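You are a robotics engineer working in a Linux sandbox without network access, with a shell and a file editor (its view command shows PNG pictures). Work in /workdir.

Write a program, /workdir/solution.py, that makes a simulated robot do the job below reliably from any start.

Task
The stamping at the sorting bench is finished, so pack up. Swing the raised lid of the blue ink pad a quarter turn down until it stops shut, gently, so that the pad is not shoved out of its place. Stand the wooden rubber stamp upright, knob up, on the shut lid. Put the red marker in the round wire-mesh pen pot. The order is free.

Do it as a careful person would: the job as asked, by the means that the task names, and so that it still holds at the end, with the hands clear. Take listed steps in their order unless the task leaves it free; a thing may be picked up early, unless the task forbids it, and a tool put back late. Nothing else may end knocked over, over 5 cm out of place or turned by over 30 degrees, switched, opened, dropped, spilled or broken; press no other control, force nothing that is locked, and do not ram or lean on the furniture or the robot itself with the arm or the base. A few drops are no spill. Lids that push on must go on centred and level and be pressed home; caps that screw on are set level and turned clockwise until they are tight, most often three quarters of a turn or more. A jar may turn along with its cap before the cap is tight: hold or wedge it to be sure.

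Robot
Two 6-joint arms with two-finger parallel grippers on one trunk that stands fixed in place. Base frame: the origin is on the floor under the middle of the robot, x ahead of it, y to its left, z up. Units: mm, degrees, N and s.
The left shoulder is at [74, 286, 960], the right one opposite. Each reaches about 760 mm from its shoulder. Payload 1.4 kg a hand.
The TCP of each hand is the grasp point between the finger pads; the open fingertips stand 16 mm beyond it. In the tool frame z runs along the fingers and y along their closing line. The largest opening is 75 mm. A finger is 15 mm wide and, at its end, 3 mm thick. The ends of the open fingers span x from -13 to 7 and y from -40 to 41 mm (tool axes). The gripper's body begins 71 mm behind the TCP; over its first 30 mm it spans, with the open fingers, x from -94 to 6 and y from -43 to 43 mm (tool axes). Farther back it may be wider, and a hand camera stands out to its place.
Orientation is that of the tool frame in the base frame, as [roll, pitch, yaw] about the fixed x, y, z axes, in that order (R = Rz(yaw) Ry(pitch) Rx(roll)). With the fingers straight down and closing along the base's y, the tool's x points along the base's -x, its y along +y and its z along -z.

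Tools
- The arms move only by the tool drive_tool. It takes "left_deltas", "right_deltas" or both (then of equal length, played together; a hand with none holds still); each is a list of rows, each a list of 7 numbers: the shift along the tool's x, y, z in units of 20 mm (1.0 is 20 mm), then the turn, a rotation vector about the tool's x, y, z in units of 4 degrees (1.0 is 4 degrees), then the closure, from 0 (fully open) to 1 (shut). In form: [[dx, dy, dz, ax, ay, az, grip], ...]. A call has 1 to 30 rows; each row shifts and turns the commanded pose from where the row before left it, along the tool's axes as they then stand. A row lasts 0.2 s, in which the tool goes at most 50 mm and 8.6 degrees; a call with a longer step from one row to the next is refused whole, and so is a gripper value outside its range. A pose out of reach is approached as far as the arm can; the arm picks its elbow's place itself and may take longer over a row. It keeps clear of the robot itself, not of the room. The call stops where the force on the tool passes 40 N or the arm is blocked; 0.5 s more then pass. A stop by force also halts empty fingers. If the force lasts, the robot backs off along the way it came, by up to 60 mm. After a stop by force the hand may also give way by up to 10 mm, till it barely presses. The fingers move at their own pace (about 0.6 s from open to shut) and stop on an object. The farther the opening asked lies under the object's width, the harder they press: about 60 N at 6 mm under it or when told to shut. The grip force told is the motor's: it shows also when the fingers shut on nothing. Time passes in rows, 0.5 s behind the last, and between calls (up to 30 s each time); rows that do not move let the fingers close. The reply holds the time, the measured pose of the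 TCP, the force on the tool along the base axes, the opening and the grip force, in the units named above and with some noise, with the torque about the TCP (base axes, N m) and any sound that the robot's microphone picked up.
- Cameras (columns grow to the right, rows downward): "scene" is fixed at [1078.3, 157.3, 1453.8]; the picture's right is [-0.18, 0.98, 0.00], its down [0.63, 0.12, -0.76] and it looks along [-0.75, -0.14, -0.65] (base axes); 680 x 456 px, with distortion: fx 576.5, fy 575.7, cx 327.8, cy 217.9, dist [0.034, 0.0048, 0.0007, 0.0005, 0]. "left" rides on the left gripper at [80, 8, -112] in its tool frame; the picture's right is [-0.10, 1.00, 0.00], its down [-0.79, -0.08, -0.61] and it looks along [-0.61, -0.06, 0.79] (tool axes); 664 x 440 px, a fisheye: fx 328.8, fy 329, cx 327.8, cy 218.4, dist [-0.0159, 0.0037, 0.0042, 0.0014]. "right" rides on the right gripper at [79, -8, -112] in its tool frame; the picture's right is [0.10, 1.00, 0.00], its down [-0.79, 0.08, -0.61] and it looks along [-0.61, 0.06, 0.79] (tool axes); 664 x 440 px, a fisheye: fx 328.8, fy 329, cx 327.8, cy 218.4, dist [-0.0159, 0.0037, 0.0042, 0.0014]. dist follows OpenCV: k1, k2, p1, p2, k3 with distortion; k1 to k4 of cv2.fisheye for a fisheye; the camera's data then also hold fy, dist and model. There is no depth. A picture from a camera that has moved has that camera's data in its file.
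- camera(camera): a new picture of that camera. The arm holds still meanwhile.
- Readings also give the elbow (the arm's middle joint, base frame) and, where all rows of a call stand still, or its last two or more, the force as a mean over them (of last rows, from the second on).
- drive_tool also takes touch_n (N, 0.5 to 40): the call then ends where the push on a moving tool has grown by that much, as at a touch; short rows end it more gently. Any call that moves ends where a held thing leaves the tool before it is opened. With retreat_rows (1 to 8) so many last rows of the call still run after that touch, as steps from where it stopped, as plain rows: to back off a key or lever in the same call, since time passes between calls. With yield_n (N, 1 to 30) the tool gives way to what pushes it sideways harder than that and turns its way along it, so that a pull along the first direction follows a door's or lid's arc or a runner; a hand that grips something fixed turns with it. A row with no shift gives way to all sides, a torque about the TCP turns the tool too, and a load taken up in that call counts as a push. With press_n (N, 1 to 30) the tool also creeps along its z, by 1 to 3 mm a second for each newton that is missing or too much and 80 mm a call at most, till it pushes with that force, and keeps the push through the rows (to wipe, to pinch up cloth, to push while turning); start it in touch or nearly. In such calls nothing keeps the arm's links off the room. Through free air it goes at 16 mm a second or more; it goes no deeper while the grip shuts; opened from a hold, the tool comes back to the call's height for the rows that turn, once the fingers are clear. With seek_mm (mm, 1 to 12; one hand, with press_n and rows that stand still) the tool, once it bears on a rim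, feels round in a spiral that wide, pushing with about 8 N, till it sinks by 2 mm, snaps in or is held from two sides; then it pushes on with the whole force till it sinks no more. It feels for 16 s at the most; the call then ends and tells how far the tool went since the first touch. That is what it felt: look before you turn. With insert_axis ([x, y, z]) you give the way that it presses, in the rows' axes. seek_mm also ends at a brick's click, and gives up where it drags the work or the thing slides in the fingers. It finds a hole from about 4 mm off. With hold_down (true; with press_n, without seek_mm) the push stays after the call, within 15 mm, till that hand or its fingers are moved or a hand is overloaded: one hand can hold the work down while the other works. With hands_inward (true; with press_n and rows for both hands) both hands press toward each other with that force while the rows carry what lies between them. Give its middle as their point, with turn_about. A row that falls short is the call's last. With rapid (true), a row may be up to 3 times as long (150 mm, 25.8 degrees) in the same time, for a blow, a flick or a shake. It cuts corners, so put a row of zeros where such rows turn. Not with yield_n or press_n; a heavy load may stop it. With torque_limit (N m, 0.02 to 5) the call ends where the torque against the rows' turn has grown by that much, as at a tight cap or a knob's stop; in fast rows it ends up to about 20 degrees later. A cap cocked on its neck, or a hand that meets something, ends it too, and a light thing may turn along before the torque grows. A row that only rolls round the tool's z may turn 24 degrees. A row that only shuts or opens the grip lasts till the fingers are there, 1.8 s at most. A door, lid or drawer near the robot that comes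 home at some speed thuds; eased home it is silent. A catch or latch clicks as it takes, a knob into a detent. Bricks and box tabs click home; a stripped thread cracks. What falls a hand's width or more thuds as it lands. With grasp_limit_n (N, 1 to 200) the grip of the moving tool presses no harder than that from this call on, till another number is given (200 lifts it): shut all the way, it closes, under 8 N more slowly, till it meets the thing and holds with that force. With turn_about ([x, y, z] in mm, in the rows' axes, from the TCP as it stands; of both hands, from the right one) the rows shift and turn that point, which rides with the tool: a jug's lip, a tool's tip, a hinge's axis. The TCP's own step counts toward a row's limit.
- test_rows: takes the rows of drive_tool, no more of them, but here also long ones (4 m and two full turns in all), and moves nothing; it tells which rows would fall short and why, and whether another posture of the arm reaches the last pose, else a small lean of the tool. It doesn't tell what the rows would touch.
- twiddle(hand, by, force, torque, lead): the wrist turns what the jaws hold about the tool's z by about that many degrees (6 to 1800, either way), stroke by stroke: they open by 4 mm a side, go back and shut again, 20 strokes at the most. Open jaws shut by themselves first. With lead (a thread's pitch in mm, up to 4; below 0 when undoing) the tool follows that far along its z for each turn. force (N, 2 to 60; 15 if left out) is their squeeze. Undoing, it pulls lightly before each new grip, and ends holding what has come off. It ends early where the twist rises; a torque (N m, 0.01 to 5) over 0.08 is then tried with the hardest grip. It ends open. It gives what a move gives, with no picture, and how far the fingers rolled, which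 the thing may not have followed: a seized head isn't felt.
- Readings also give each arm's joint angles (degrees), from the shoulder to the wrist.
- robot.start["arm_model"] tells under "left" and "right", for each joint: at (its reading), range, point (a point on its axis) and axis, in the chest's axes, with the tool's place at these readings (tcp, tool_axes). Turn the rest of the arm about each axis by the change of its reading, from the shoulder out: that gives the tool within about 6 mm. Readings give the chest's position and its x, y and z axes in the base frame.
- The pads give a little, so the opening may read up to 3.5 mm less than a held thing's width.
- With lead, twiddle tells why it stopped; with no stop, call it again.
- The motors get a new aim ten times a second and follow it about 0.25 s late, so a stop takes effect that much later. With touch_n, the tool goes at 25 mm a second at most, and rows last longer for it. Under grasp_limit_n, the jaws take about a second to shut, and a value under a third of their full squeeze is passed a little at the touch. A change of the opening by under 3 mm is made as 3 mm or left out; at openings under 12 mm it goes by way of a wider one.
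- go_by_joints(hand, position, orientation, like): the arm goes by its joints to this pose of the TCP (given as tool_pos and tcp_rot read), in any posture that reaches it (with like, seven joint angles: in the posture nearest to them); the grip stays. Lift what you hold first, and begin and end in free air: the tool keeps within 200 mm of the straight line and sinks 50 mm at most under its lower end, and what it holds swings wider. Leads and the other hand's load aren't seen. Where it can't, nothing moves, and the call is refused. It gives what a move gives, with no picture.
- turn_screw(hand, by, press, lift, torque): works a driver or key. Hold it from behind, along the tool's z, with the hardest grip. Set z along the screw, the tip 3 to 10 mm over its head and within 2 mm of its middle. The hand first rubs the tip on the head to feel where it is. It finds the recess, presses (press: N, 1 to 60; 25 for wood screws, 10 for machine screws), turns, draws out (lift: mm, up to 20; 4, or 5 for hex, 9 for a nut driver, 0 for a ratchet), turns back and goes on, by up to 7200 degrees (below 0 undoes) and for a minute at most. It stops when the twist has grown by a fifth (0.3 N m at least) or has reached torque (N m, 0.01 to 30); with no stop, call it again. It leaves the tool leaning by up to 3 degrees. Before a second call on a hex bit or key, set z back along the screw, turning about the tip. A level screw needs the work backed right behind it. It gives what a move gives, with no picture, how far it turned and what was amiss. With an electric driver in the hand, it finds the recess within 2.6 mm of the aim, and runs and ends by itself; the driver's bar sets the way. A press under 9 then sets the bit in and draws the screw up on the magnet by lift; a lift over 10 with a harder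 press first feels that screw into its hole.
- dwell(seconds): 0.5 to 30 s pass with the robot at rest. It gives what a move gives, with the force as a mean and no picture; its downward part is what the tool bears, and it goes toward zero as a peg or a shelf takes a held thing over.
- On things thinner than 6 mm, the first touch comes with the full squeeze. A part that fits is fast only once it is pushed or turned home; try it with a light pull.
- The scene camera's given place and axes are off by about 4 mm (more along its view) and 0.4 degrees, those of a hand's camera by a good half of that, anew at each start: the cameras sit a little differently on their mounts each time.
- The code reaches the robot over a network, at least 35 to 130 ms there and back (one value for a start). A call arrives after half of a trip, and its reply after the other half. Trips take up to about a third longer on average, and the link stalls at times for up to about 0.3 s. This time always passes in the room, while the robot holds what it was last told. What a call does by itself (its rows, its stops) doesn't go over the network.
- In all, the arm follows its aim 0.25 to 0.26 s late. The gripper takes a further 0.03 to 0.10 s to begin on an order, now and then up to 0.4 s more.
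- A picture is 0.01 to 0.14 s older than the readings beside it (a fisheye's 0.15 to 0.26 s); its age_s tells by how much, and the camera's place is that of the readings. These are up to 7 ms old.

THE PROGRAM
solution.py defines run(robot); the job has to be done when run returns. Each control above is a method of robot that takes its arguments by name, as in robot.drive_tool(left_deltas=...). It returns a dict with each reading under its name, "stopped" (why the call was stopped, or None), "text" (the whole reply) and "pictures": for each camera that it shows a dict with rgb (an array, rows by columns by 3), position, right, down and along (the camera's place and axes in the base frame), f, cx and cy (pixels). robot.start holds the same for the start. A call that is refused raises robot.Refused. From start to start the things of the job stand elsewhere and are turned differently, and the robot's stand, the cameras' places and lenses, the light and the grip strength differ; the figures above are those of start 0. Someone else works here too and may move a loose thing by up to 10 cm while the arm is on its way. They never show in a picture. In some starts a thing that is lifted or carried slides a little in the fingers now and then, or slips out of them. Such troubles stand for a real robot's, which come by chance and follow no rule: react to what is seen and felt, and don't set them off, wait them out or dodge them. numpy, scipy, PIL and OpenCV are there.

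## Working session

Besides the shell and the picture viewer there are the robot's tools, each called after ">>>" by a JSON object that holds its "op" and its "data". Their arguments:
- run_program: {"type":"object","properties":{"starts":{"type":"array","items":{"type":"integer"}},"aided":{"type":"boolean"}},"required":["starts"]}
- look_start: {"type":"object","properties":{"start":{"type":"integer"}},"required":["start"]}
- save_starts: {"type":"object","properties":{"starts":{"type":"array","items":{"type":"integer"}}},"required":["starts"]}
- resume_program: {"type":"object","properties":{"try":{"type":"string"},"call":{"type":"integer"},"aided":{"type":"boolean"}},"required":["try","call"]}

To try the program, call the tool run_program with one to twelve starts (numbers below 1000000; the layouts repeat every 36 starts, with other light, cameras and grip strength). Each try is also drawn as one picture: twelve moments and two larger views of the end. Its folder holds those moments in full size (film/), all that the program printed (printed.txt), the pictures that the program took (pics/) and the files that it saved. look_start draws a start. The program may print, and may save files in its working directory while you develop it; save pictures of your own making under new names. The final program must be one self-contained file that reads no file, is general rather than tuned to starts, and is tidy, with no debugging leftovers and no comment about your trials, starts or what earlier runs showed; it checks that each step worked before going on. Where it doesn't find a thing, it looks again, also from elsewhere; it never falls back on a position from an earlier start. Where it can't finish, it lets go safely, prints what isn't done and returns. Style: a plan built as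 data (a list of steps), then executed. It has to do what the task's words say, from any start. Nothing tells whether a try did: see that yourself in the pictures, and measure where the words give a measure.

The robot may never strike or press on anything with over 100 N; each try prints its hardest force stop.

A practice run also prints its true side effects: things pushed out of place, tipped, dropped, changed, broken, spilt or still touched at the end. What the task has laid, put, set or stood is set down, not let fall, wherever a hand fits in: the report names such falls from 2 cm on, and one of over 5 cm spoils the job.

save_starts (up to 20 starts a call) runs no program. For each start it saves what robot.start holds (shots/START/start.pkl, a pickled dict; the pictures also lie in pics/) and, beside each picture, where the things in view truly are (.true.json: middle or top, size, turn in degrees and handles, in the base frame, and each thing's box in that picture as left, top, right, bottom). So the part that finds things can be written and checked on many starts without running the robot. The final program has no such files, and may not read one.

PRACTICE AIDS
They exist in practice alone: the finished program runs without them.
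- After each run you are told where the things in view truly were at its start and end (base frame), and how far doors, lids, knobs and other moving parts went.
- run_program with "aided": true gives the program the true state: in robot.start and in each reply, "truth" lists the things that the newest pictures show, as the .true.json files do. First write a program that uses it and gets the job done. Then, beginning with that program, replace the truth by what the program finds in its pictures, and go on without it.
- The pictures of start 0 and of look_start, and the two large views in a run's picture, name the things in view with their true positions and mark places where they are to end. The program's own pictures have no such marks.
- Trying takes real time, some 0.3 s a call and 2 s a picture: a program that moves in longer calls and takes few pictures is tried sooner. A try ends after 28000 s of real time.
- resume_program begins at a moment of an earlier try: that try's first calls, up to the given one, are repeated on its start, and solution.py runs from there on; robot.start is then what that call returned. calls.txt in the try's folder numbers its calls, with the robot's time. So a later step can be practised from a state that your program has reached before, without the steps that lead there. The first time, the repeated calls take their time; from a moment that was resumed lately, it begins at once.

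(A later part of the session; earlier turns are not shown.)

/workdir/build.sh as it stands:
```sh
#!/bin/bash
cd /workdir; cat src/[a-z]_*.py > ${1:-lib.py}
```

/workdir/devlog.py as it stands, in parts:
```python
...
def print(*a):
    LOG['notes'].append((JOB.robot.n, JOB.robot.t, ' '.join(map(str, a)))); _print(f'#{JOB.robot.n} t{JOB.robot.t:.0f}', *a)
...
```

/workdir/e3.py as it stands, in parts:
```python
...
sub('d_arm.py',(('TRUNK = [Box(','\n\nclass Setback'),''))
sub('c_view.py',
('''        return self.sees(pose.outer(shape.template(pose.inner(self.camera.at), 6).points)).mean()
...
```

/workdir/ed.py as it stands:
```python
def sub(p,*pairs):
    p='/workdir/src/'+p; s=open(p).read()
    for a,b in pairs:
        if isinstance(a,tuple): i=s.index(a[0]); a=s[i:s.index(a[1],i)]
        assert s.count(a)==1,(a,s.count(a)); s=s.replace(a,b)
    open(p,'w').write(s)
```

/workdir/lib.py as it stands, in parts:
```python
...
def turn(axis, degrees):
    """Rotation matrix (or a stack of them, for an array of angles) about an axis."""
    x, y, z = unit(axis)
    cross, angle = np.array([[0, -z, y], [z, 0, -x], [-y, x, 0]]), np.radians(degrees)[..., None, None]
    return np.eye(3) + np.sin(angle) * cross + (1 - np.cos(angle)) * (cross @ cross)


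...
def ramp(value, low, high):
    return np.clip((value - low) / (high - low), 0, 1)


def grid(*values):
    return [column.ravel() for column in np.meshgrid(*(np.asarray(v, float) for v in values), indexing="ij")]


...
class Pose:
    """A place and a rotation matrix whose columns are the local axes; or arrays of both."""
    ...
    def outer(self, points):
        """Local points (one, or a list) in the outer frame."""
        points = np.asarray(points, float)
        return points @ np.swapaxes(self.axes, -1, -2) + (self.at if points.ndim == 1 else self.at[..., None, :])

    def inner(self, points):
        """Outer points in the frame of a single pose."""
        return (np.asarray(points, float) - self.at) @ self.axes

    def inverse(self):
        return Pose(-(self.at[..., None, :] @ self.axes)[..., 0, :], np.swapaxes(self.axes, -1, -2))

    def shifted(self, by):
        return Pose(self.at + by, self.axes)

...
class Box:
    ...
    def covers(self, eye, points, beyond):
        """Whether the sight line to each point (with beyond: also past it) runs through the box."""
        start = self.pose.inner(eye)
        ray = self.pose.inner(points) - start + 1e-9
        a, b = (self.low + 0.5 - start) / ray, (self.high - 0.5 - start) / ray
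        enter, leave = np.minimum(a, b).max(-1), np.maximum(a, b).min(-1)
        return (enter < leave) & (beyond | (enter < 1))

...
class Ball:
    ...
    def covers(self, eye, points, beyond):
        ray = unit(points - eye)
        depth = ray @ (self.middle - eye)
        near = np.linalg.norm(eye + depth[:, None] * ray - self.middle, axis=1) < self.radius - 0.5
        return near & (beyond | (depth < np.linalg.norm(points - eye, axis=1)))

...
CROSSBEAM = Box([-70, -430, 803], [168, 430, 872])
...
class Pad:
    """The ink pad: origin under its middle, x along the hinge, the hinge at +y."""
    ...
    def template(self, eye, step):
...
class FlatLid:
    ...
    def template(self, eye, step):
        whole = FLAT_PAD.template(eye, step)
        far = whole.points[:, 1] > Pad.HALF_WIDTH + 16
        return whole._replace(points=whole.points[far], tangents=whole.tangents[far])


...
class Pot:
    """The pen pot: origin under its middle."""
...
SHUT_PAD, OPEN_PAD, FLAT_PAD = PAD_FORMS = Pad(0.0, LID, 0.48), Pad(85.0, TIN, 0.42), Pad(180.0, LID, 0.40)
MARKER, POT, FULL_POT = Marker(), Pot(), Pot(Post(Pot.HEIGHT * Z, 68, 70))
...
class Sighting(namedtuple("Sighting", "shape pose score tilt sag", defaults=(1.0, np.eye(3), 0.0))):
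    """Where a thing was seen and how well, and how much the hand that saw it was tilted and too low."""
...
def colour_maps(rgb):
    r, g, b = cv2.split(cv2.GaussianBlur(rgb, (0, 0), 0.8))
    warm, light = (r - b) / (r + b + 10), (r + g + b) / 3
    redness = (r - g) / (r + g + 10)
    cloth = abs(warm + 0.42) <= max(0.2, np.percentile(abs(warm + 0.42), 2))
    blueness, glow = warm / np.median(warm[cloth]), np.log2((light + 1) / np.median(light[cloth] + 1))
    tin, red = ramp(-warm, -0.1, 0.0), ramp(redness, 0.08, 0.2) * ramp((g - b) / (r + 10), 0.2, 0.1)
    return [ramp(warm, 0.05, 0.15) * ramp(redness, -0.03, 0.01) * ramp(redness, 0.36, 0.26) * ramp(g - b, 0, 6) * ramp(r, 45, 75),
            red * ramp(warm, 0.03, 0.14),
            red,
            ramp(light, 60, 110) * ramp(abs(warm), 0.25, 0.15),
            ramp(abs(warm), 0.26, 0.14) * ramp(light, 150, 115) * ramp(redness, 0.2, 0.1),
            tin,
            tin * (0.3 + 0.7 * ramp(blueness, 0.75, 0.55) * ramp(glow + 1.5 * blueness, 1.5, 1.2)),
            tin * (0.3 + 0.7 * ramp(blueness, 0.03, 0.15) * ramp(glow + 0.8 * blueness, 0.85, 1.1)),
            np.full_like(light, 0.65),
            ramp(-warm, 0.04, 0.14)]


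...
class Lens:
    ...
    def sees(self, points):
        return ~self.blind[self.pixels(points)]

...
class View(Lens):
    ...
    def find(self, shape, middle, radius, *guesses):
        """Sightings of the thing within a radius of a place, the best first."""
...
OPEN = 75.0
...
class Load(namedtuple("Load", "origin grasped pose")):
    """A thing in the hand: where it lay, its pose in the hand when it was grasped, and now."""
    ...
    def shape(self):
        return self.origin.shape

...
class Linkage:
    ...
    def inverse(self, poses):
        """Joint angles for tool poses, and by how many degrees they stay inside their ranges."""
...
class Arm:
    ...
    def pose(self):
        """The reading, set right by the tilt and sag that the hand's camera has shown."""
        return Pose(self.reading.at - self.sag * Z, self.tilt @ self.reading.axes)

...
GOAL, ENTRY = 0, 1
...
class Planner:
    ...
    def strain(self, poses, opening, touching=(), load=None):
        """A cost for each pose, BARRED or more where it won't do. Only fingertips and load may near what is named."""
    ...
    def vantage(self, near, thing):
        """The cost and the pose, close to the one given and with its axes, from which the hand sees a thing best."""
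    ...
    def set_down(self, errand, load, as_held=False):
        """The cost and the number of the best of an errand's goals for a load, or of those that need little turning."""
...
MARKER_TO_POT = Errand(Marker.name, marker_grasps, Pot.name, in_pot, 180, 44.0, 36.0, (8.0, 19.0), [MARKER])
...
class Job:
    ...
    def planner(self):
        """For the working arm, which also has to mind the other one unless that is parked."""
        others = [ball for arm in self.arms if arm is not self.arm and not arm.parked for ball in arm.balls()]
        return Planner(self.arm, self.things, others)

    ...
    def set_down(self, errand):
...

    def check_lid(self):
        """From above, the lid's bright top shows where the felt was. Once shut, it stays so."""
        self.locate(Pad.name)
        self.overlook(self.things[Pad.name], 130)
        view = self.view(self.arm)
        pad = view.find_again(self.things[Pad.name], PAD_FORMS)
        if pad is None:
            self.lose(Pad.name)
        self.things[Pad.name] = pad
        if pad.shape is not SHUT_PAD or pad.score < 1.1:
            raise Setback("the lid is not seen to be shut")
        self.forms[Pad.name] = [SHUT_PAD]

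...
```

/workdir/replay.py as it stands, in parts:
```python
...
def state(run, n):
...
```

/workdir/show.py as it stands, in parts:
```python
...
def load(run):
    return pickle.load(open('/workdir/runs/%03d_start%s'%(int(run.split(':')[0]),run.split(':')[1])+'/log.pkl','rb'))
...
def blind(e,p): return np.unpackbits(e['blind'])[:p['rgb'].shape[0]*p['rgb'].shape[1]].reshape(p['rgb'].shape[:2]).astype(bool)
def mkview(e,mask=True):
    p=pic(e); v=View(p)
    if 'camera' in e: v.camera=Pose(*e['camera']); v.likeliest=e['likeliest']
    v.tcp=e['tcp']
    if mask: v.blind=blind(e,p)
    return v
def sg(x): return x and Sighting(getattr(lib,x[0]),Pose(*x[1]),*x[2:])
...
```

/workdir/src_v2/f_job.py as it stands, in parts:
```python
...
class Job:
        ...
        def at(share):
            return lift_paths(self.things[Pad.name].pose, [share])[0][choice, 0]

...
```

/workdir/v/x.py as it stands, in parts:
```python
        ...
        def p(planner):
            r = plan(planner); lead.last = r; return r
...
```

```bash
cd /workdir; cat src/d_arm.py; cat devlog.py; cat replay.py
```

```text
# ---------------------------------------------------------------- the arms

OPEN = 75.0
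# The corners of the shut fingertips, and the ways in which the fingers' flanks run up from them.
FINGERTIP = np.array(list(product([7, -8], [3, -3], [16])), float)
FLANKS = np.array([[7, 0, -36], [-34, 0, -36], [0, 12, -36], [0, -12, -36]], float)
# Balls (x, y, z, radius) in the tool frame. A finger's y counts from its inner face; its first few are its tip.
FINGER_BALLS = np.array([[2, 2, 11, 5], [-4, 2, 10, 5], [-3, 3, 0, 9], [-8, 4, -15, 14], [-7, 8, -34, 15], [-28, 6, -36, 13],
                         [-8, 11, -57, 17], [-36, 10, -56, 15], [-60, 9, -58, 14], [-83, 9, -60, 13]], float)
TIP_BALLS = 4
HAND_BALLS = np.array([*product([-18, -44, -70], [-24, 24], [-86], [24]), [-44, 0, -120, 32], [-44, 0, -166, 34],
                       [10, 0, -123, 10], [35, 0, -123, 10], [60, 0, -123, 12], [89, 0, -123, 24]], float)
FINGER_HULL = np.array([[9, -1, 18], [9, 5, 18], [-10, -1, 16], [8, 23, -55], [8, 25, -65], [8, -1, -65], [-60, -1, -65]], float)
PALM_HULL = np.array(list(product([2, -94], [-46, 0, 46], [-69, -101])), float)


class Setback(Exception):
    """A step didn't go as planned; it may be tried again."""


def hand_axes(heading, pitch, roll=0.0):
    """Fingers down, leaning by pitch toward the heading; with no roll they close along a level line."""
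    return turn(Z, heading) @ turn(Y, -np.asarray(pitch, float)) @ np.diag([-1.0, 1, -1]) @ turn(Z, roll)


def both_fingers(points, opening):
    mirrored = [points.copy(), points.copy()]
    for copy, side in zip(mirrored, (1, -1)):
        copy[:, 1] = side * (copy[:, 1] + opening / 2)
    return mirrored


def carried(poses, balls):
    middles = poses.outer(balls[:, :3])
    return np.concatenate([middles, np.broadcast_to(balls[:, 3:], (*middles.shape[:-1], 1))], axis=-1)


class Load(namedtuple("Load", "origin grasped pose")):
    """A thing in the hand: where it lay, its pose in the hand when it was grasped, and now."""

    @property
    def shape(self):
        return self.origin.shape

    @property
    def balls(self):
        return carried(self.pose, self.shape.balls)


class Linkage:
    """An arm's kinematics: a yaw, three parallel pitch joints, then the wrist's yaw and roll."""
    JOINTS = [0, 1, 3, 4, 5, 6]
    SQUARE = np.array([0, 0, 90, 0, 90, 0.0])

    def __init__(self, start, side):
        model = start["arm_model"][side]
        chest = Pose(start["chest position"], np.transpose(start["chest axes"]))
        self.zero, self.range = np.array(model["at"])[self.JOINTS], np.array(model["range"])[self.JOINTS]
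        self.points = chest.outer(np.array(model["point"])[self.JOINTS])
        self.axes = np.array(model["axis"])[self.JOINTS] @ chest.axes.T
        self.tool = chest @ Pose(model["tcp"], Rotation.from_matrix(np.transpose(model["tool_axes"])).as_matrix())
        self.tool, self.points, self.axes = self.forward(self.SQUARE)
        self.zero = self.SQUARE
        self.wrist = np.array([*self.points[4, :2], self.points[5, 2]])

    def forward(self, angles):
        """The tool's pose, and each joint's point and axis."""
        moved, points, axes = ORIGIN, [], []
        for point, axis, angle in zip(self.points, self.axes, np.moveaxis(angles - self.zero, -1, 0)):
            rotation = turn(axis, angle)
            moved = moved @ Pose(point - rotation @ point, rotation)
            points.append(moved.outer(point))
            axes.append(moved.axes @ axis)
        return moved @ self.tool, np.stack(points, -2), np.stack(axes, -2)

    def inverse(self, poses):
        """Joint angles for tool poses, and by how many degrees they stay inside their ranges."""
        moved = poses @ self.tool.inverse()
        x, y, z = np.moveaxis(moved.outer(self.wrist) - self.points[0], -1, 0)
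        yaw = np.degrees(np.arctan2(y, x))
        m = turn(Z, -yaw) @ moved.axes
        pitch = np.arctan2(-m[..., 2, 0], m[..., 0, 0])
        swing, roll = np.arcsin(np.clip(m[..., 1, 0], -1, 1)), np.arctan2(-m[..., 1, 2], m[..., 1, 1])
        shoulder, upper, fore, hand = np.diff([*self.points[:4], self.wrist], axis=0) @ [1, 0, 1j]
        span = np.hypot(x, y) + 1j * z - shoulder - hand * np.exp(-1j * pitch)
        stretch_left = abs(upper) + abs(fore) - abs(span)
        span *= 1 + np.minimum(stretch_left - 3, 0) / abs(span)
        cosine = (abs(span) ** 2 + abs(upper) ** 2 - abs(fore) ** 2) / (2 * abs(span) * abs(upper))
        elbow = abs(upper) * span / abs(span) * np.exp(1j * np.arccos(np.clip(cosine, -1, 1)))
        first, second = np.angle(upper / elbow), np.angle(fore / (span - elbow))
        turns = np.degrees(np.stack([np.radians(yaw), first, second - first, pitch - second, swing, roll], -1))
        angles = self.zero + turns * np.sign(np.sum(self.axes * [Z, Y, Y, Y, Z, X], axis=1))
        slack = np.minimum(angles - self.range[:, 0], self.range[:, 1] - angles).min(-1)
        return angles, np.where(abs(cosine) < 1, np.minimum(slack, 0.7 * (stretch_left - 8)), -90)

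    def within_reach(self, poses):
        """The same poses, or ones near by that the joints allow. The elbow makes up for what the wrist can't pitch."""
        angles = self.inverse(poses)[0]
        allowed = np.clip(angles, self.range[:, 0] + 0.5, self.range[:, 1] - 0.5)
        allowed[..., 2] += angles[..., 3] - allowed[..., 3]
        return self.forward(allowed)[0]

    def balls(self, angles, opening):
        """Balls that hold the hand (fingertips first, camera last) and balls that hold the arm behind it."""
        tool, points, axes = self.forward(angles)
        fingers = np.stack(both_fingers(FINGER_BALLS, opening), axis=1).reshape(-1, 4)
        motor = points[..., 4, :] + 25 * axes[..., 4, :] * np.sign(self.axes[4, 2])
        links = [points[..., i, :] * (1 - share) + points[..., i + 1, :] * share for i in (1, 2) for share in (0.2, 0.4, 0.6, 0.8, 1)]
        middles = np.stack([*links, motor], -2)
        return carried(tool, np.vstack([fingers, HAND_BALLS])), np.insert(middles, 3, 42.0, axis=-1)


class Arm:
    """One arm: where it is read to be, where it is told to be, and what it holds."""

    def __init__(self, robot, side):
        self.robot, self.side, self.linkage = robot, side, Linkage(robot.start, side)
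        self.base, self.picture = self.linkage.points[0], robot.start["pictures"][side]
        self.tilt, self.sag, self.opening, self.load, self.pressing = np.eye(3), 0.0, OPEN, None, False
        self.axes_at_setbacks = []
        self.read(robot.start)
        self.aim = self.reading
        self.camera = self.reading.inverse() @ camera_pose(self.picture)
        outward = 50 * np.sign(self.base[1])
        self.home = Pose([*(self.base + 270 * turn(Z, outward) @ X)[:2], 1020], hand_axes(outward, 15))

    def read(self, reply):
        axes = Rotation.from_euler("xyz", reply[f"{self.side}_tcp_rot"], degrees=True).as_matrix()
        self.reading = Pose(reply[f"{self.side}_tool_pos"], axes)
        self.angles = np.array(reply[f"{self.side}_joint angles"])[Linkage.JOINTS]
        self.width, self.upthrust = reply[f"{self.side}_gripper_width"], reply[f"{self.side}_contact_force"][2]

    @property
    def pose(self):
        """The reading, set right by the tilt and sag that the hand's camera has shown."""
        return Pose(self.reading.at - self.sag * Z, self.tilt @ self.reading.axes)

    @property
    def parked(self):
        return np.linalg.norm(self.pose.at - self.home.at) < 45

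    def as_read(self, poses):
        return Pose(poses.at + self.sag * Z, self.tilt.T @ poses.axes)

    def learn(self, sighting):
        self.tilt, self.sag = sighting.tilt @ self.tilt, self.sag + sighting.sag

    def balls(self):
        balls = self.linkage.balls(self.angles, self.width)
        return np.vstack([*balls, carried(self.pose, self.load.balls)] if self.load else balls)

    def lens(self, opening, load=None):
        """The hand's camera in the tool frame, blind where the fingers and a load are in its way."""
        lens = Lens(self.picture, self.camera)
        lens.hide_hulls([*both_fingers(FINGER_HULL, opening), PALM_HULL])
        if load:
            lens.hide_balls(load.balls + [0, 0, 0, 2])
        return lens

    def drive(self, aims, openings=None, **options):
        """One row for each aim. Where the robot stops or falls short, its next rows count from where it has got to."""
        openings, fell_short = np.broadcast_to(self.opening if openings is None else openings, len(aims.at)), False
        for first in range(0, len(openings), 30):
            batch = range(first, min(first + 30, len(openings)))
            steps = [(aims[i - 1] if i else self.aim).inverse() @ aims[i] for i in batch]
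            rows = [[*step.at / 20, *turn_vector(step.axes) / 4, 1 - openings[i] / OPEN] for i, step in zip(batch, steps)]
            reply = self.robot.drive_tool(**{f"{self.side}_deltas": np.array(rows).tolist()}, **options)
            self.read(reply)
            self.aim, self.opening = aims[batch[-1]], float(openings[batch[-1]])
            trouble, fell_short = reply["stopped"], fell_short or any("out of reach" in key for key in reply)
            if trouble or fell_short:
                self.aim = self.reading
            elif separation(self.reading, self.aim) > 50 and not self.pressing:
                trouble = "it lags far behind"
                self.relax()
            if self.load and self.width < 5:
                trouble, self.load = f"the {self.load.shape.name} slipped out", None
            if trouble:
                raise Setback(f"the {self.side} arm stopped short: {trouble}")

    def follow(self, path, speed, opening=None):
        """Take the aim along a fine path, at most speed mm a row, easing in and out."""
        path = Pose.join(self.aim, path)
        steps = path[:-1].inverse() @ path[1:]
        sizes = np.maximum(np.linalg.norm(steps.at, axis=1) / speed, np.linalg.norm(turn_vector(steps.axes), axis=1) / 5)
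        clock = np.concatenate([[0], np.cumsum(sizes + 1e-6)])
        count = int(np.ceil(1.3 * clock[-1]))
        time = np.arange(1, count + 1) / count
        marks = np.interp(clock[-1] * (time - 0.3 * np.sin(2 * np.pi * time) / (2 * np.pi)), clock, np.arange(len(clock)))
        before = np.minimum(marks.astype(int), len(sizes) - 1)
        aims = Pose.join(*(path[i].toward(path[i + 1], [mark - i]) for i, mark in zip(before, marks)))
        self.drive(self.linkage.within_reach(aims), opening)

    def aim_for(self, poses):
        """The aims that bring the hand to poses near by, given how it trails its aim now."""
        return Pose(poses.at + self.aim.at - self.pose.at, poses.axes @ self.pose.axes.T @ self.aim.axes)

    def line(self, target, speed=15, opening=None):
        self.follow(self.aim_for(target), speed, opening)

    def settle(self, target, within):
        """Go to a pose near by, and make up for the joints' friction until the reading is there."""
        for _ in range(6):
            self.line(target)
            if self.reading.at[2] - self.aim.at[2] > 24:
                self.relax()
                raise Setback(f"the {self.side} hand has come down on something")
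            if np.linalg.norm(self.pose.at - target.at) < within or np.linalg.norm(self.reading.at - self.aim.at) > 27:
                break

    def lower(self, touch, beyond):
        """Go down in short steps to where the hand or its load should touch, and at most so far beyond.
        Where the hand stops following its aim, take the pressure off and tell how much higher than foreseen that is."""
        free = 0.0
        while (height := self.pose.at[2] - touch.at[2]) > -beyond:
            step = np.clip(height / 3, 3, 8)
            aside = np.clip(0.5 * (touch.at - self.pose.at), -step / 2, step / 2) * [1, 1, 0] * (height > 3)
            self.line(self.pose.shifted(aside - step * Z), 8)
            trail = self.reading.at[2] - self.aim.at[2]
            if height - (self.pose.at[2] - touch.at[2]) > 0.6 * step:
                free = trail
            elif trail > max(free + 6, 14) or (trail > free + 3 and self.upthrust > 12):
                height = self.pose.at[2] - touch.at[2]
                self.line(self.pose.shifted((trail - 3) * Z), 8)
                return height
        return -np.inf

    def relax(self):
        """Bring the aim back to where the hand is."""
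        self.pressing = True
        try:
            self.follow(self.reading, np.clip(separation(self.reading, self.aim) / 12, 8, 35))
        finally:
            self.pressing = False

    def grip(self, opening, rows, **options):
        """Move the fingers over so many rows, and give them time to get there."""
        self.drive(Pose.join(*[self.aim] * (rows + 1)), [*np.linspace(self.opening, opening, rows + 1)[1:], opening], **options)


# ======== development only
import pickle, time, traceback, sys
LOG = dict(views=[], moves=[], notes=[])
def _pp(p): return (np.array(p.at), np.array(p.axes))
def _sn(shape): return [k for k in 'OPEN_PAD FLAT_PAD SHUT_PAD MARKER POT FULL_POT STAMP STAMP_ON_LID STAMP_ON_SIDE STAMP_ON_END'.split() if globals()[k] is shape][0]
def _where(): return [f.name for f in traceback.extract_stack() if f.name in Job.__dict__ or f.name in ('lower', 'settle', 'grip')]
def _sg(s): return s and (_sn(s.shape), _pp(s.pose), s.score, s.tilt, s.sag)
class _Spy:
    def __init__(s, robot):
        s.robot, s.start, s.Refused, s.n, s.t = robot, robot.start, robot.Refused, 0, 0
        if 'left' not in s.start['pictures']: s.start = dict(s.start, pictures={c: s.camera(camera=c)['pictures'][c] for c in ('left', 'right')})
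    def camera(s, **k):
        s.n += 1; r = s.robot.camera(**k); s.last = r; s.t = r.get('t', s.t); return r
    def drive_tool(s, **k):
        s.n += 1; r = s.robot.drive_tool(**k); s.t = r['t']
        side = 'left' if 'left_deltas' in k else 'right'
        a = [x for x in JOB.arms if x.side == side][0]; aim = a.aim
        for row in k[side + '_deltas']: aim = aim @ Pose(np.array(row[:3]) * 20, Rotation.from_rotvec(np.array(row[3:6]) * 4, degrees=True).as_matrix())
        LOG['moves'].append(dict(n=s.n, t=r['t'], side=side, aim=_pp(aim), rows=len(k[side + '_deltas']), pos=r[side + '_tool_pos'], rot=r[side + '_tcp_rot'], F=r[side + '_contact_force'], T=r[side + '_wrist_torque'],
            w=r[side + '_gripper_width'], g=r[side + '_grasp_force'], q=r[side + '_joint angles'], stopped=r['stopped'], where=_where(),
            extra={k: v for k, v in r.items() if not k.startswith(('left_', 'right_', 'right joints', 'left joints', 'chest')) and k not in ('text', 't', 'stopped', 'truth', 'pictures')}))
        return r
    def __getattr__(s, n): return getattr(s.robot, n)
_init = Job.__init__
def _i(self, robot):
    global JOB; JOB = self; _init(self, robot)
Job.__init__ = _i
_view = Job.view
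def _v(self, arm=None):
    v = _view(self, arm)
    p = dict(v.picture); p['rgb'] = cv2.imencode('.png', np.asarray(p['rgb'], np.uint8))[1]
    v.entry = dict(n=self.robot.n, t=self.robot.t, cam=arm.side if arm else 'scene', picture=p, tcp=v.tcp, camera=_pp(v.camera), likeliest=v.likeliest, blind=np.packbits(v.blind), truth=self.robot.last.get('truth'), finds=[], notes=[],
        arms={a.side: dict(reading=_pp(a.reading), pose=_pp(a.pose), tilt=a.tilt, sag=a.sag, width=a.width, angles=a.angles, load=a.load and (_sn(a.load.shape), _pp(a.load.pose), _pp(a.load.grasped))) for a in self.arms},
        things={n: _sg(s) for n, s in self.things.items()}, where=_where())
    LOG['views'].append(v.entry); return v
Job.view = _v
def _wrap(name):
    f = getattr(View, name)
    def w(self, *a):
        r = f(self, *a)
        if hasattr(self, 'entry'):
            if name == 'area': self.entry['notes'].append(f'area {r:.0f}')
            else:
                old = a[0] if name == 'find_again' else None
                self.entry['finds'].append(dict(kind=name, old=_sg(old), new=_sg(r[0] if name == 'find_any' and r else r or None), camera=_pp(self.camera), tcp=self.tcp, share=old and self.share_seen(old.shape, old.pose), offset=old and r and r.offset(old), all=self._all)); 
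        self._all = []
        return r
    setattr(View, name, w)
for _n in ('find_again', 'find_any', 'area'): _wrap(_n)
_find = View.find
def _f(self, *a):
    r = _find(self, *a); self._all = getattr(self, '_all', []) + [_sg(x) for x in r]; return r
View.find = _f
_print = print
def print(*a):
    LOG['notes'].append((JOB.robot.n, JOB.robot.t, ' '.join(map(str, a)))); _print(f'#{JOB.robot.n} t{JOB.robot.t:.0f}', *a)
_run = run
def run(robot):
    try: _run(_Spy(robot))
    except Exception: traceback.print_exc(file=sys.stdout)
    finally: pickle.dump(LOG, open('log.pkl', 'wb'))
"""state(RUN:START, n): a Job as it stood after call n"""
from show import *
class Fake:
    def __init__(s, i): s.start = pickle.load(open(f'/workdir/shots/{i%36}/start.pkl','rb')); s.Refused = ValueError
def state(run, n):
    L = load(run); job = Job(Fake(int(run.split(':')[1])))
    e = ([e for e in L['views'] if e['n'] > n] + L['views'][-1:])[0]
    for k, s in e['things'].items(): job.things[k] = sg(s)
    for a in job.arms:
        d = e['arms'][a.side]; a.tilt, a.sag, a.reading, a.width, a.angles = d['tilt'], d['sag'], Pose(*d['reading']), d['width'], d['angles']
        if d['load']: a.load = Load(Sighting(getattr(lib, d['load'][0]), ORIGIN), Pose(*d['load'][2]), Pose(*d['load'][1]))
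        ms = [m for m in L['moves'] if m['side'] == a.side and m['n'] <= n]
        if ms:
            m = ms[-1]; a.read({f'{a.side}_tcp_rot': m['rot'], f'{a.side}_tool_pos': m['pos'], f'{a.side}_joint angles': m['q'], f'{a.side}_gripper_width': m['w'], f'{a.side}_contact_force': m['F']}); a.aim = Pose(*m['aim']); job.last = a if m['n'] == n else getattr(job, 'last', a)
    job.arm = job.last
    return job
```

```bash
cd /workdir; cat show.py | head -60; cat t_ease.py | head -50; cat runs/050_start61/printed.txt 2>/dev/null | head -30; ls runs | tail -30
```

```text
"""show.py RUN:START moves [from to] | views [n,...] [scale] | finds"""
from dev import *
import glob, lib
def load(run):
    return pickle.load(open('/workdir/runs/%03d_start%s'%(int(run.split(':')[0]),run.split(':')[1])+'/log.pkl','rb'))
def pic(e):
    p=dict(e['picture']); p['rgb']=cv2.imdecode(p['rgb'],1); return p
def blind(e,p): return np.unpackbits(e['blind'])[:p['rgb'].shape[0]*p['rgb'].shape[1]].reshape(p['rgb'].shape[:2]).astype(bool)
def mkview(e,mask=True):
    p=pic(e); v=View(p)
    if 'camera' in e: v.camera=Pose(*e['camera']); v.likeliest=e['likeliest']
    v.tcp=e['tcp']
    if mask: v.blind=blind(e,p)
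    return v
def sg(x): return x and Sighting(getattr(lib,x[0]),Pose(*x[1]),*x[2:])
def seen_pose(tcp,s):
    """pose in the frame of the view's (uncorrected) camera"""
    if tcp is None: return s.pose
    return Pose(tcp+s.tilt.T@(s.pose.at+s.sag*Z-tcp),s.tilt.T@s.pose.axes)
def render(e,gain=1.3,marks=True):
    p=pic(e); im=np.clip(p['rgb'][:,:,::-1]*gain,0,255).astype(np.uint8).copy()
    if not marks: return im
    cs,_=cv2.findContours(blind(e,p).astype(np.uint8),cv2.RETR_LIST,cv2.CHAIN_APPROX_NONE); cv2.drawContours(im,cs,-1,(255,0,255),1)
    def dots(v,sh,pose,col):
        t=sh.template(pose.inner(v.camera.at),3.5)
        for a,b in zip(*v.project(pose.outer(t.points))): cv2.circle(im,(int(round(a)),int(round(b))),1,col,-1)
    for f in e['finds']:
        v=Lens(p,Pose(*f['camera']))
        if f['new']: s=sg(f['new']); dots(v,s.shape,seen_pose(f['tcp'],s),(0,255,0))
        elif f['old']: s=sg(f['old']); dots(v,s.shape,s.pose,(0,0,255))
    for side,a in e['arms'].items():
        if a['load']: dots(Lens(p,Pose(*e['camera'])),getattr(lib,a['load'][0]),Pose(*a['pose'])@Pose(*a['load'][1]),(0,255,255))
    return im
def tr(e): return {t['name']:t for t in e['truth'] or []} if not isinstance(e['truth'],dict) else e['truth']
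np.set_printoptions(legacy="1.25")
if __name__=='__main__':
    L=load(sys.argv[1])
    if sys.argv[2]=='moves':
        lo,hi=(map(int,sys.argv[3:5]) if len(sys.argv)>3 else (0,9999))
        for m in L['moves']:
            if lo<=m['n']<=hi:
                R=Rotation.from_euler('xyz',m['rot'],degrees=True).as_matrix()
                print(m['n'],m['t'],m['side'][0],m['rows'],'/'.join(m['where'][-3:]),m['pos'],'lag',(m['pos']-m['aim'][0]).round(1).tolist(),f"{np.linalg.norm(turn_vector(R@m['aim'][1].T)):.1f}",'F',np.round(m['F']).astype(int).tolist(),'w',m['w'],m['stopped'] or '',m['extra'] or '')
    elif sys.argv[2]=='finds':
        lo,hi=(map(int,sys.argv[3:5]) if len(sys.argv)>3 else (0,9999))
        for e in L['views']:
            if lo<=e['n']<=hi:
                for f in e['finds']:
                    best={}
                    for x in f['all']: best[x[0]]=max(best.get(x[0],-9),x[2])
                    s=sg(f['new'])
                    print(e['n'],e['cam'],'/'.join(e['where'][-2:]),f['kind'][5:],f['old'] and f['old'][0],'share',f['share'] and round(f['share'],2),'->',s and (f['new'][0],s.place.round().astype(int).tolist(),round(s.score,2),'tilt',round(np.linalg.norm(turn_vector(s.tilt)),1),'sag',round(s.sag,1)),'off',f['offset'] and round(f['offset']),{k:round(v,2) for k,v in best.items()},e['notes'] or '')
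    else:
        ns=eval(sys.argv[3]) if len(sys.argv)>3 and sys.argv[3] else None
        E=[e for e in L['views'] if ns is None or e['n'] in ns]
        sc=float(sys.argv[4]) if len(sys.argv)>4 else (0.5 if len(E)>9 else 0.75 if len(E)>4 else 1)
        sheet([render(e,marks=sys.argv[2]=='views') for e in E],'v/s.png',cols=4 if sc<=0.5 else 3 if sc<1 else 2,scale=sc,labels=[f"{e['n']} {e['cam']} {(e['where'] or [''])[-1]}" for e in E]); print([e['n'] for e in E])
from t_plan import *
# for each layout: the greatest lean of the tool toward the hinge with the fingers closing across the hinge
for i in range(36):
    r=FakeRobot(i); W=world(i); pad=W[Pad.name].pose; out=[]
    for h in ('left','right'):
        a=Arm(r,h); P=Planner(a,{**W,Pad.name:W[Pad.name]._replace(shape=SHUT_PAD)})
        phi,side,psi,flip=grid(range(-40,41,4),range(-50,51,10),[-30,-15,0,15,30],[0,180])
        axes=pad.axes@turn(X,phi)@turn(Y,side)@np.diag([-1.,1,-1])@turn(Z,psi+flip)
        sg=np.where(flip==0,-1,1)
        c=0
        for d,z,op in [(20,58,30),(55,20,60),(78,18,60)]:
            tip=pad.outer([0,36-d,z]); at=tip-(axes@np.stack([0*sg,sg*op/2,16+0*sg],-1)[...,None])[...,0]
            c=np.maximum(c,P.strain(Pose(at,axes),op,(Pad.name,BENCH)))
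        ok=c<6
        out.append(int(phi[ok].max()) if ok.any() else None)
    b=np.array([60,-300]); d=pad.at[:2]-b
    print(i,'r',int(np.linalg.norm(d)),'hinge bearing',int((np.degrees(np.arctan2(pad.axes[1,1],pad.axes[0,1])-np.arctan2(d[1],d[0]))+180)%360-180),out,flush=True)
#22 t61 setback: the ink pad is not where it was
#27 t99 setback: the lid is not seen to be shut
#73 t207 setback: the ink pad is not as it was thought to be
#76 t221 setback: the lid is not seen to be shut
#117 t322 setback: the ink pad is not as it was thought to be
#120 t334 setback: the lid is not seen to be shut
#162 t434 setback: the ink pad is not as it was thought to be
#198 t498 setback: the pen pot is not where it was
#199 t498 setback: the pen pot was not found
#200 t498 setback: the pen pot was not found
#220 t529 setback: the pen pot was not found
#242 t585 setback: the pen pot was not found
#242 t585 setback: the pen pot was not found
#262 t639 setback: the pen pot was not found
#262 t639 setback: the pen pot was not found
#284 t702 setback: the pen pot was not found
#284 t702 setback: the pen pot was not found
#306 t764 setback: the pen pot was not found
#306 t764 setback: the pen pot was not found
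#327 t818 setback: the pen pot was not found
#327 t818 setback: the pen pot was not found
#349 t880 setback: the pen pot was not found
#349 t880 setback: the pen pot was not found
#394 t954 Not done: put the marker in the pen pot.
050_start62
050_start85
051_start0
051_start11
051_start14
051_start19
051_start2
051_start20
051_start21
051_start24
051_start4
051_start6
052_start0
052_start11
052_start14
052_start19
052_start2
052_start21
053_start0
053_start11
053_start13
053_start15
053_start16
053_start18
053_start20
053_start21
053_start29
053_start31
053_start5
053_start7
```

```bash
cd /workdir; export OMP_NUM_THREADS=1 OPENBLAS_NUM_THREADS=1; ./build.sh; python show.py 50:61 finds 185 200; python show.py 50:61 views "[190,191,192,193,194,195,196,197,198]" 0.6
```

```text
190 scene confirm/glance any None share None -> ('POT', [490, 276, 722], 2.33, 'tilt', 0.1, 'sag', 0.0) off None {'POT': 2.33} 
190 scene confirm/glance again POT share 1.0 -> ('POT', [490, 276, 722], 2.33, 'tilt', 0.1, 'sag', 0.0) off 1 {} 
190 scene confirm/glance any None share None -> ('STAMP', [308, -261, 740], 2.29, 'tilt', 0.0, 'sag', 0.1) off None {'STAMP': 2.29} 
190 scene confirm/glance again STAMP share 1.0 -> ('STAMP', [308, -261, 740], 2.29, 'tilt', 0.0, 'sag', 0.1) off 1 {} 
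190 scene confirm/glance any None share None -> ('SHUT_PAD', [456, -156, 728], 1.37, 'tilt', 0.1, 'sag', 0.1) off None {'SHUT_PAD': 1.37} 
190 scene confirm/glance again SHUT_PAD share 1.0 -> ('SHUT_PAD', [456, -156, 728], 1.37, 'tilt', 0.1, 'sag', 0.1) off 12 {} 
191 left pick/confirm any None share None -> ('MARKER', [472, 106, 727], 2.7, 'tilt', 0.4, 'sag', -1.1) off None {'MARKER': 2.7} 
191 left pick/confirm again MARKER share 0.12 -> ('MARKER', [472, 106, 727], 2.7, 'tilt', 0.4, 'sag', -1.1) off 3 {} 
194 scene set_down/glance any None share None -> ('POT', [489, 276, 722], 2.24, 'tilt', 0.0, 'sag', 0.1) off None {'POT': 2.24} 
194 scene set_down/glance again POT share 1.0 -> ('POT', [489, 276, 722], 2.24, 'tilt', 0.0, 'sag', 0.1) off 1 {} 
194 scene set_down/glance any None share None -> ('STAMP', [308, -261, 740], 2.31, 'tilt', 0.0, 'sag', 0.0) off None {'STAMP': 2.31} 
194 scene set_down/glance again STAMP share 1.0 -> ('STAMP', [308, -261, 740], 2.31, 'tilt', 0.0, 'sag', 0.0) off 1 {} 
194 scene set_down/glance any None share None -> ('SHUT_PAD', [456, -156, 728], 1.37, 'tilt', 0.1, 'sag', 0.0) off None {'SHUT_PAD': 1.37} 
194 scene set_down/glance again SHUT_PAD share 1.0 -> ('SHUT_PAD', [456, -156, 728], 1.37, 'tilt', 0.1, 'sag', 0.0) off 13 {} 
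197 scene look/glance any None share None -> ('STAMP', [308, -261, 740], 2.28, 'tilt', 0.0, 'sag', 0.0) off None {'STAMP': 2.28} 
197 scene look/glance again STAMP share 1.0 -> ('STAMP', [308, -261, 740], 2.28, 'tilt', 0.0, 'sag', 0.0) off 1 {} 
197 scene look/glance any None share None -> ('SHUT_PAD', [456, -156, 728], 1.4, 'tilt', 0.1, 'sag', 0.0) off None {'SHUT_PAD': 1.4} 
197 scene look/glance again SHUT_PAD share 1.0 -> ('SHUT_PAD', [456, -156, 728], 1.4, 'tilt', 0.1, 'sag', 0.0) off 13 {} 
198 left set_down/look any None share None -> ('POT', [497, 287, 722], 0.19, 'tilt', 3.2, 'sag', -0.6) off None {'POT': 0.19} 
198 left set_down/look again POT share 0.11 -> None off None {} 
199 scene set_down/glance any None share None -> ('STAMP', [308, -261, 740], 2.29, 'tilt', 0.0, 'sag', 0.0) off None {'STAMP': 2.29} 
199 scene set_down/glance again STAMP share 1.0 -> ('STAMP', [308, -261, 740], 2.29, 'tilt', 0.0, 'sag', 0.0) off 1 {} 
199 scene set_down/glance any None share None -> ('SHUT_PAD', [456, -156, 728], 1.42, 'tilt', 0.1, 'sag', 0.0) off None {'SHUT_PAD': 1.42} 
199 scene set_down/glance again SHUT_PAD share 1.0 -> ('SHUT_PAD', [456, -156, 728], 1.42, 'tilt', 0.1, 'sag', 0.0) off 13 {} 
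200 scene set_down/glance any None share None -> ('STAMP', [309, -262, 740], 2.3, 'tilt', 0.1, 'sag', 0.0) off None {'STAMP': 2.3} 
200 scene set_down/glance again STAMP share 1.0 -> ('STAMP', [309, -262, 740], 2.3, 'tilt', 0.1, 'sag', 0.0) off 1 {} 
200 scene set_down/glance any None share None -> ('SHUT_PAD', [456, -156, 728], 1.39, 'tilt', 0.1, 'sag', -0.0) off None {'SHUT_PAD': 1.39} 
200 scene set_down/glance again SHUT_PAD share 1.0 -> ('SHUT_PAD', [456, -156, 728], 1.39, 'tilt', 0.1, 'sag', -0.0) off 13 {} 
[190, 191, 194, 197, 198]
```

View /workdir/v/s.png

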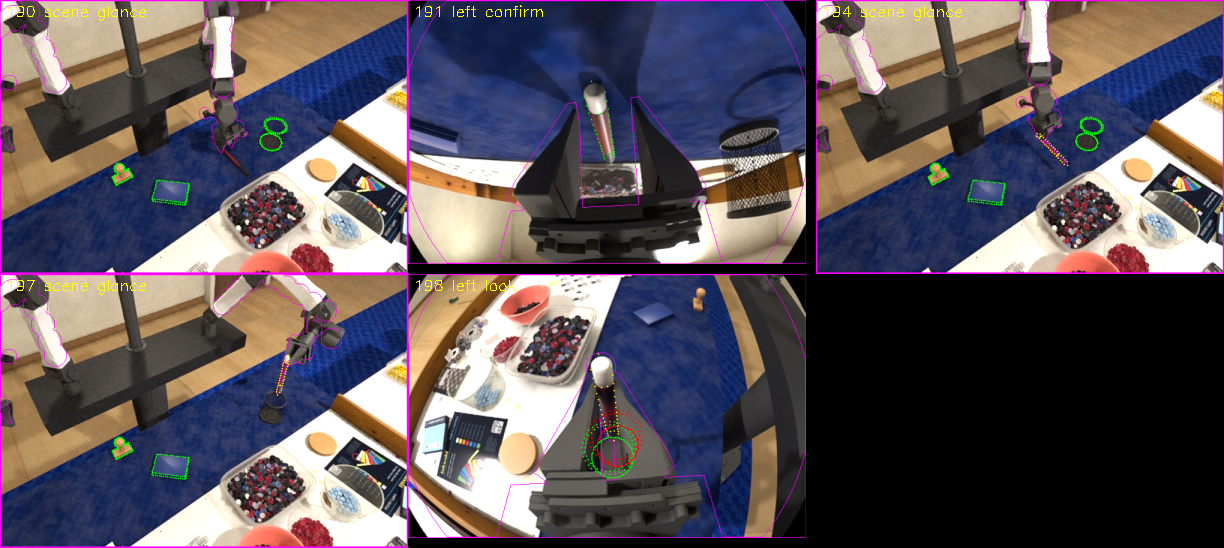

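```bash
cd /workdir; export OMP_NUM_THREADS=1 OPENBLAS_NUM_THREADS=1; cat > t_van.py <<'E'
from replay import *
job=state('50:61',194)
arm=job.arm
L=load('50:61'); e=[e for e in L['views'] if e['n']==197][0]
d=e['arms']['left']; print(d['angles'], arm.linkage.range.T)
arm.load=Load(Sighting(MARKER,Pose([472,106,727],turn(Y,90))),Pose(*d['load'][2]),Pose(*d['load'][1]))
P=job.planner(); errand=MARKER_TO_POT
c,choice=P.set_down(errand,arm.load); print(c,choice)
near=errand.goals(job.things)[ENTRY][choice]@arm.load.pose.inverse(); print(near.at,near.axes.round(2))
thing=job.things[Pot.name]; self=P
x, y, z = grid(np.arange(-140, 141, 20), np.arange(-140, 141, 20), np.arange(0, 121, 20))
opening = self.arm.width if self.arm.load else OPEN
poses, lens = near.shifted(np.column_stack([x, y, z])), self.arm.lens(opening, self.arm.load)
lens.blind = cv2.dilate(lens.blind.astype(np.uint8), np.ones((31, 31))) > 0
outline = thing.pose.outer(thing.shape.template(thing.pose.inner((near @ lens.camera).at), 12).points)
points = poses.inverse().outer(outline)
seen = lens.sees(points) & ~CROSSBEAM.covers((poses @ lens.camera).at[:, None], outline, False)
st=self.strain(poses, opening, (), self.arm.load)
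s=seen.mean(1)
for lo in (0,.2,.4,.6,.7,.8,.9):
    m=s>=lo
    if m.any():
        i=np.flatnonzero(m)[st[m].argmin()]; print(lo,m.sum(),x[i],y[i],z[i],s[i].round(2),st[i].round(1))
print(P.vantage(near,thing)[0], P.vantage(near,thing)[1].at-near.at)
E
python t_van.py
```

```text
[-21.2  39.1  81.5  72.3  27.9  75.7] [[-148.  -88.    2.  -88.    2. -118.]
 [ 173.  118.  175.   88.  178.  118.]]
1.1344859794153501 39
[486.93587782 286.63325452 978.        ] [[ 0.13 -0.97  0.22]
 [-0.48 -0.26 -0.84]
 [ 0.87  0.   -0.5 ]]
0 1575 -60.0 -80.0 0.0 0.0 0.0
0.2 370 -120.0 -60.0 0.0 0.24 2.6
0.4 262 -140.0 -60.0 0.0 0.46 5.0
0.6 147 -140.0 20.0 0.0 0.66 11.1
0.7 111 -140.0 40.0 0.0 0.71 14.7
0.8 78 -140.0 120.0 0.0 0.8 2016.5
0.9 39 140.0 60.0 0.0 0.93 2083.2
8.766560844367312 [0. 0. 0.]
```

```bash
cd /workdir; export OMP_NUM_THREADS=1 OPENBLAS_NUM_THREADS=1; cat runs/050_start57/printed.txt; python show.py 50:57 finds 119 121 | grep -v scene;  python show.py 50:57 finds 173 175| grep -v scene; python show.py 50:57 views "[120,174]" 1
```

```text
#120 t217 setback: the ink pad is not where it was
#122 t222 setback: the ink pad was not found
#123 t222 setback: the ink pad was not found
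#142 t248 setback: the ink pad was not found
#174 t306 setback: the ink pad is not where it was
#176 t310 setback: the ink pad was not found
#177 t310 setback: the ink pad was not found
#197 t336 setback: the ink pad was not found
#259 t444 All done.
120 right set_down/look any None share None -> ('SHUT_PAD', [577, -43, 728], 0.55, 'tilt', 5.9, 'sag', 4.4) off None {'SHUT_PAD': 0.55} 
120 right set_down/look again SHUT_PAD share 1.0 -> ('SHUT_PAD', [577, -43, 728], 0.55, 'tilt', 5.9, 'sag', 4.4) off 8 {} 
174 right set_down/look any None share None -> ('SHUT_PAD', [576, -43, 728], 0.49, 'tilt', 5.7, 'sag', 5.8) off None {'SHUT_PAD': 0.49} 
174 right set_down/look again SHUT_PAD share 1.0 -> ('SHUT_PAD', [576, -43, 728], 0.49, 'tilt', 5.7, 'sag', 5.8) off 12 {} 
[120, 174]
```

View /workdir/v/s.png

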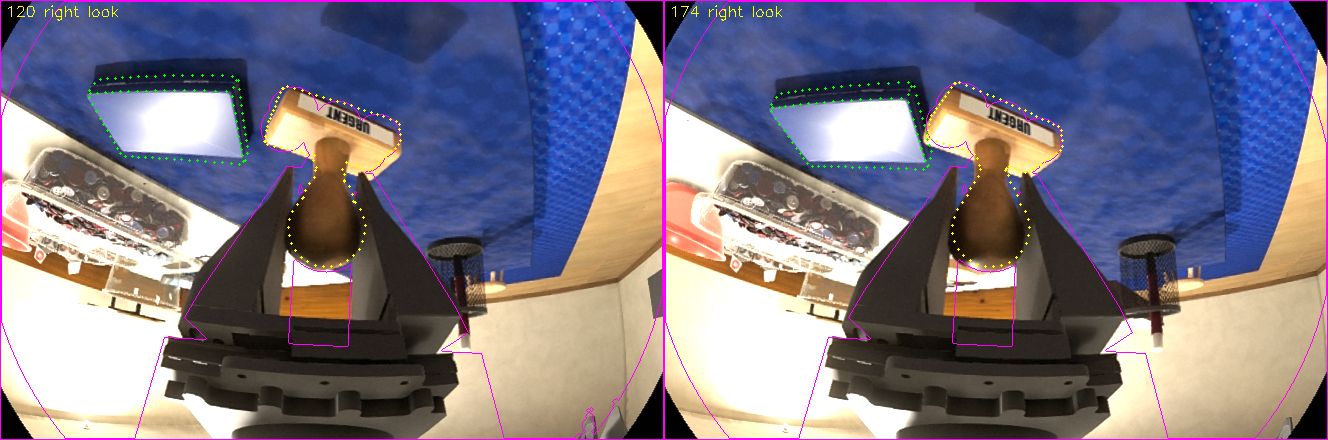

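```bash
cd /workdir; wc -l t_false.py t_fp.py t_forms.py bench*.py t_scene.py; cat t_forms.py; cat t_scene.py | head -50; cat ed.py; ls shots | wc -l
```

```text
   26 t_false.py
   20 t_fp.py
   22 t_forms.py
   30 bench.py
   17 bench2.py
   35 bench3.py
   17 t_scene.py
  167 total
from show import *
import glob
rows=[]
for d in sorted(glob.glob('runs/04[4-9]_*')+glob.glob('runs/05[0-9]_*')):
    try: L=pickle.load(open(d+'/log.pkl','rb'))
    except Exception: continue
    for e in L['views']:
        if not e.get('truth'): continue
        T=tr(e)
        if 'ink pad lid' not in T: continue
        for f in e['finds']:
            S={}
            for s in f.get('all',[]):
                if s[0].endswith('PAD'): S[s[0]]=max(S.get(s[0],0),s[2])
            if len(S)==3: rows.append((T['ink pad lid']['now'],e['cam']=='scene',S['SHUT_PAD'],S['OPEN_PAD'],S['FLAT_PAD'],d[5:],e['n']))
for lo,hi in ((-1,30),(60,110),(160,181)):
    for sc in (0,1):
        R=[r for r in rows if lo<r[0]<hi and r[1]==sc]
        if not R: continue
        A=np.array([r[2:5] for r in R]); print(lo,hi,'scene' if sc else 'hand',len(R),'pct 0/10/50/90/100',np.percentile(A,[0,10,50,90,100],axis=0).T.round(2).tolist())
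        key={-1:lambda r:r[2]-max(r[3:5]),60:lambda r:r[3]-r[4],160:lambda r:r[4]-r[3]}[lo]
        print('   worst',[(r[5],r[6],r[0],*np.round(r[2:5],2).tolist()) for r in sorted(R,key=key)[:6]])
from dev import *
import multiprocessing as mp
cv2.setNumThreads(1)
def one(i):
    st=pickle.load(open(f'shots/{i}/start.pkl','rb')); T=truth(i)
    t0=time.time(); p=st['pictures']['scene']; v=View(p); s=f'{i} '
    for sh in [OPEN_PAD,STAMP,MARKER,POT]:
        t0=time.time(); f=v.find(sh,400*X,750); q=true_pose(T,sh)
        if not f: s+='| NONE '; continue
        d,y=perr(sh,f[0].pose,q)
        wrong=[x.score for x in f if np.linalg.norm(perr(sh,x.pose,q)[0])>25 or abs(perr(sh,x.pose,q)[1])>25]
        bad='!!' if np.linalg.norm(d)>25 or abs(y)>15 else ''
        s+=f'| {bad}{f[0].score:.2f}/{max(wrong+[0]):.2f} {d[0]:.0f},{d[1]:.0f},{y:.0f} '
    return s
if __name__=='__main__':
    with mp.Pool(2) as p:
        for s in p.imap(one,eval(sys.argv[1])): print(s,flush=True)
def sub(p,*pairs):
    p='/workdir/src/'+p; s=open(p).read()
    for a,b in pairs:
        if isinstance(a,tuple): i=s.index(a[0]); a=s[i:s.index(a[1],i)]
        assert s.count(a)==1,(a,s.count(a)); s=s.replace(a,b)
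    open(p,'w').write(s)
36
```

```bash
cd /workdir; export OMP_NUM_THREADS=1 OPENBLAS_NUM_THREADS=1; python - <<'E'
from ed import sub
sub('c_view.py',("            tin * (0.3 + 0.7 * ramp(blueness, 0.03, 0.15) * ramp(glow + 0.8 * blueness, 0.85, 1.1)),",
"            tin * np.maximum(0.3 + 0.7 * ramp(blueness, 0.03, 0.15) * ramp(glow + 0.8 * blueness, 0.85, 1.1), 0.7 * glare),"),
("    return [ramp(warm, 0.05, 0.15)","    glare = ramp(b, 225, 245)\n    return [ramp(warm, 0.05, 0.15)"))
E
cp lib.py lib_old.py; ./build.sh
cat > t_glare.py <<'E'
from show import *
import lib_old, multiprocessing as mp
cv2.setNumThreads(1)
def one(a):
    run,n=a
    e=[e for e in load(run)['views'] if e['n']==n][0]
    out=[]
    for cm in (lib_old.colour_maps, new_cm):
        lib.colour_maps=cm
        v=mkview(e); old=e['things'].get(Pad.name); mid=sg(old).place if old else 400*X
        f=v.find(SHUT_PAD,mid,750 if e['cam']=='scene' else 260)
        near=[x.score for x in f if np.linalg.norm(x.place-mid)<40]; far=[x.score for x in f if np.linalg.norm(x.place-mid)>110]
        out+= [max(near+[0]),max(far+[0])]
    return (run,n,e['cam'],old and old[0],*np.round(out,2))
new_cm=lib.colour_maps
if __name__=='__main__':
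    jobs=[('50:57',120),('50:57',174)]
    for d in sorted(glob.glob('runs/050_*')+glob.glob('runs/049_*')):
        run=f"{int(d[5:8])}:{d.split('start')[1]}"
        try: L=load(run)
        except Exception: continue
        jobs+=[(run,e['n']) for e in L['views'] if e['cam']!='scene' and e['where'][-1] in('check_lid','look') and Pad.name in e['things']][:5]
    with mp.Pool(2) as p: R=p.map(one,jobs)
    for r in R[:2]: print(r)
    A=np.array([r[4:] for r in R]); shut=np.array([r[3]=='SHUT_PAD' for r in R])
    print(len(R)); print('shut near old/new',np.percentile(A[shut][:,[0,2]],[0,5,25,50],axis=0).T.round(2))
    print('open near old/new',np.percentile(A[~shut][:,[0,2]],[50,90,100],axis=0).T.round(2))
    print('far old/new',np.percentile(A[:,[1,3]],[50,90,100],axis=0).T.round(2))
    print(sorted(R,key=lambda r:-r[-1])[:5])
E
time python t_glare.py
```

```text
('50:57', 120, 'right', 'SHUT_PAD', 0.55, 0.14, 0.56, 0.0)
('50:57', 174, 'right', 'SHUT_PAD', 0.49, 0.0, 0.59, 0.0)
86
shut near old/new [[0.   0.   0.6  1.49]
 [0.   0.   0.63 1.5 ]]
open near old/new [[0.   0.56 0.78]
 [0.   0.56 0.78]]
far old/new [[0.   0.52 1.11]
 [0.   0.52 1.11]]
[('50:50', 28, 'left', 'FLAT_PAD', 0.0, 1.11, 0.0, 1.11), ('50:60', 95, 'left', 'SHUT_PAD', 1.26, 0.95, 1.26, 0.95), ('50:55', 7, 'right', 'OPEN_PAD', 0.0, 0.89, 0.0, 0.89), ('49:3', 6, 'left', 'OPEN_PAD', 0.0, 0.78, 0.0, 0.78), ('49:13', 8, 'right', 'OPEN_PAD', 0.0, 0.6, 0.0, 0.6)]
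real	2m0.733s
user	3m52.159s
sys	0m3.465s
```

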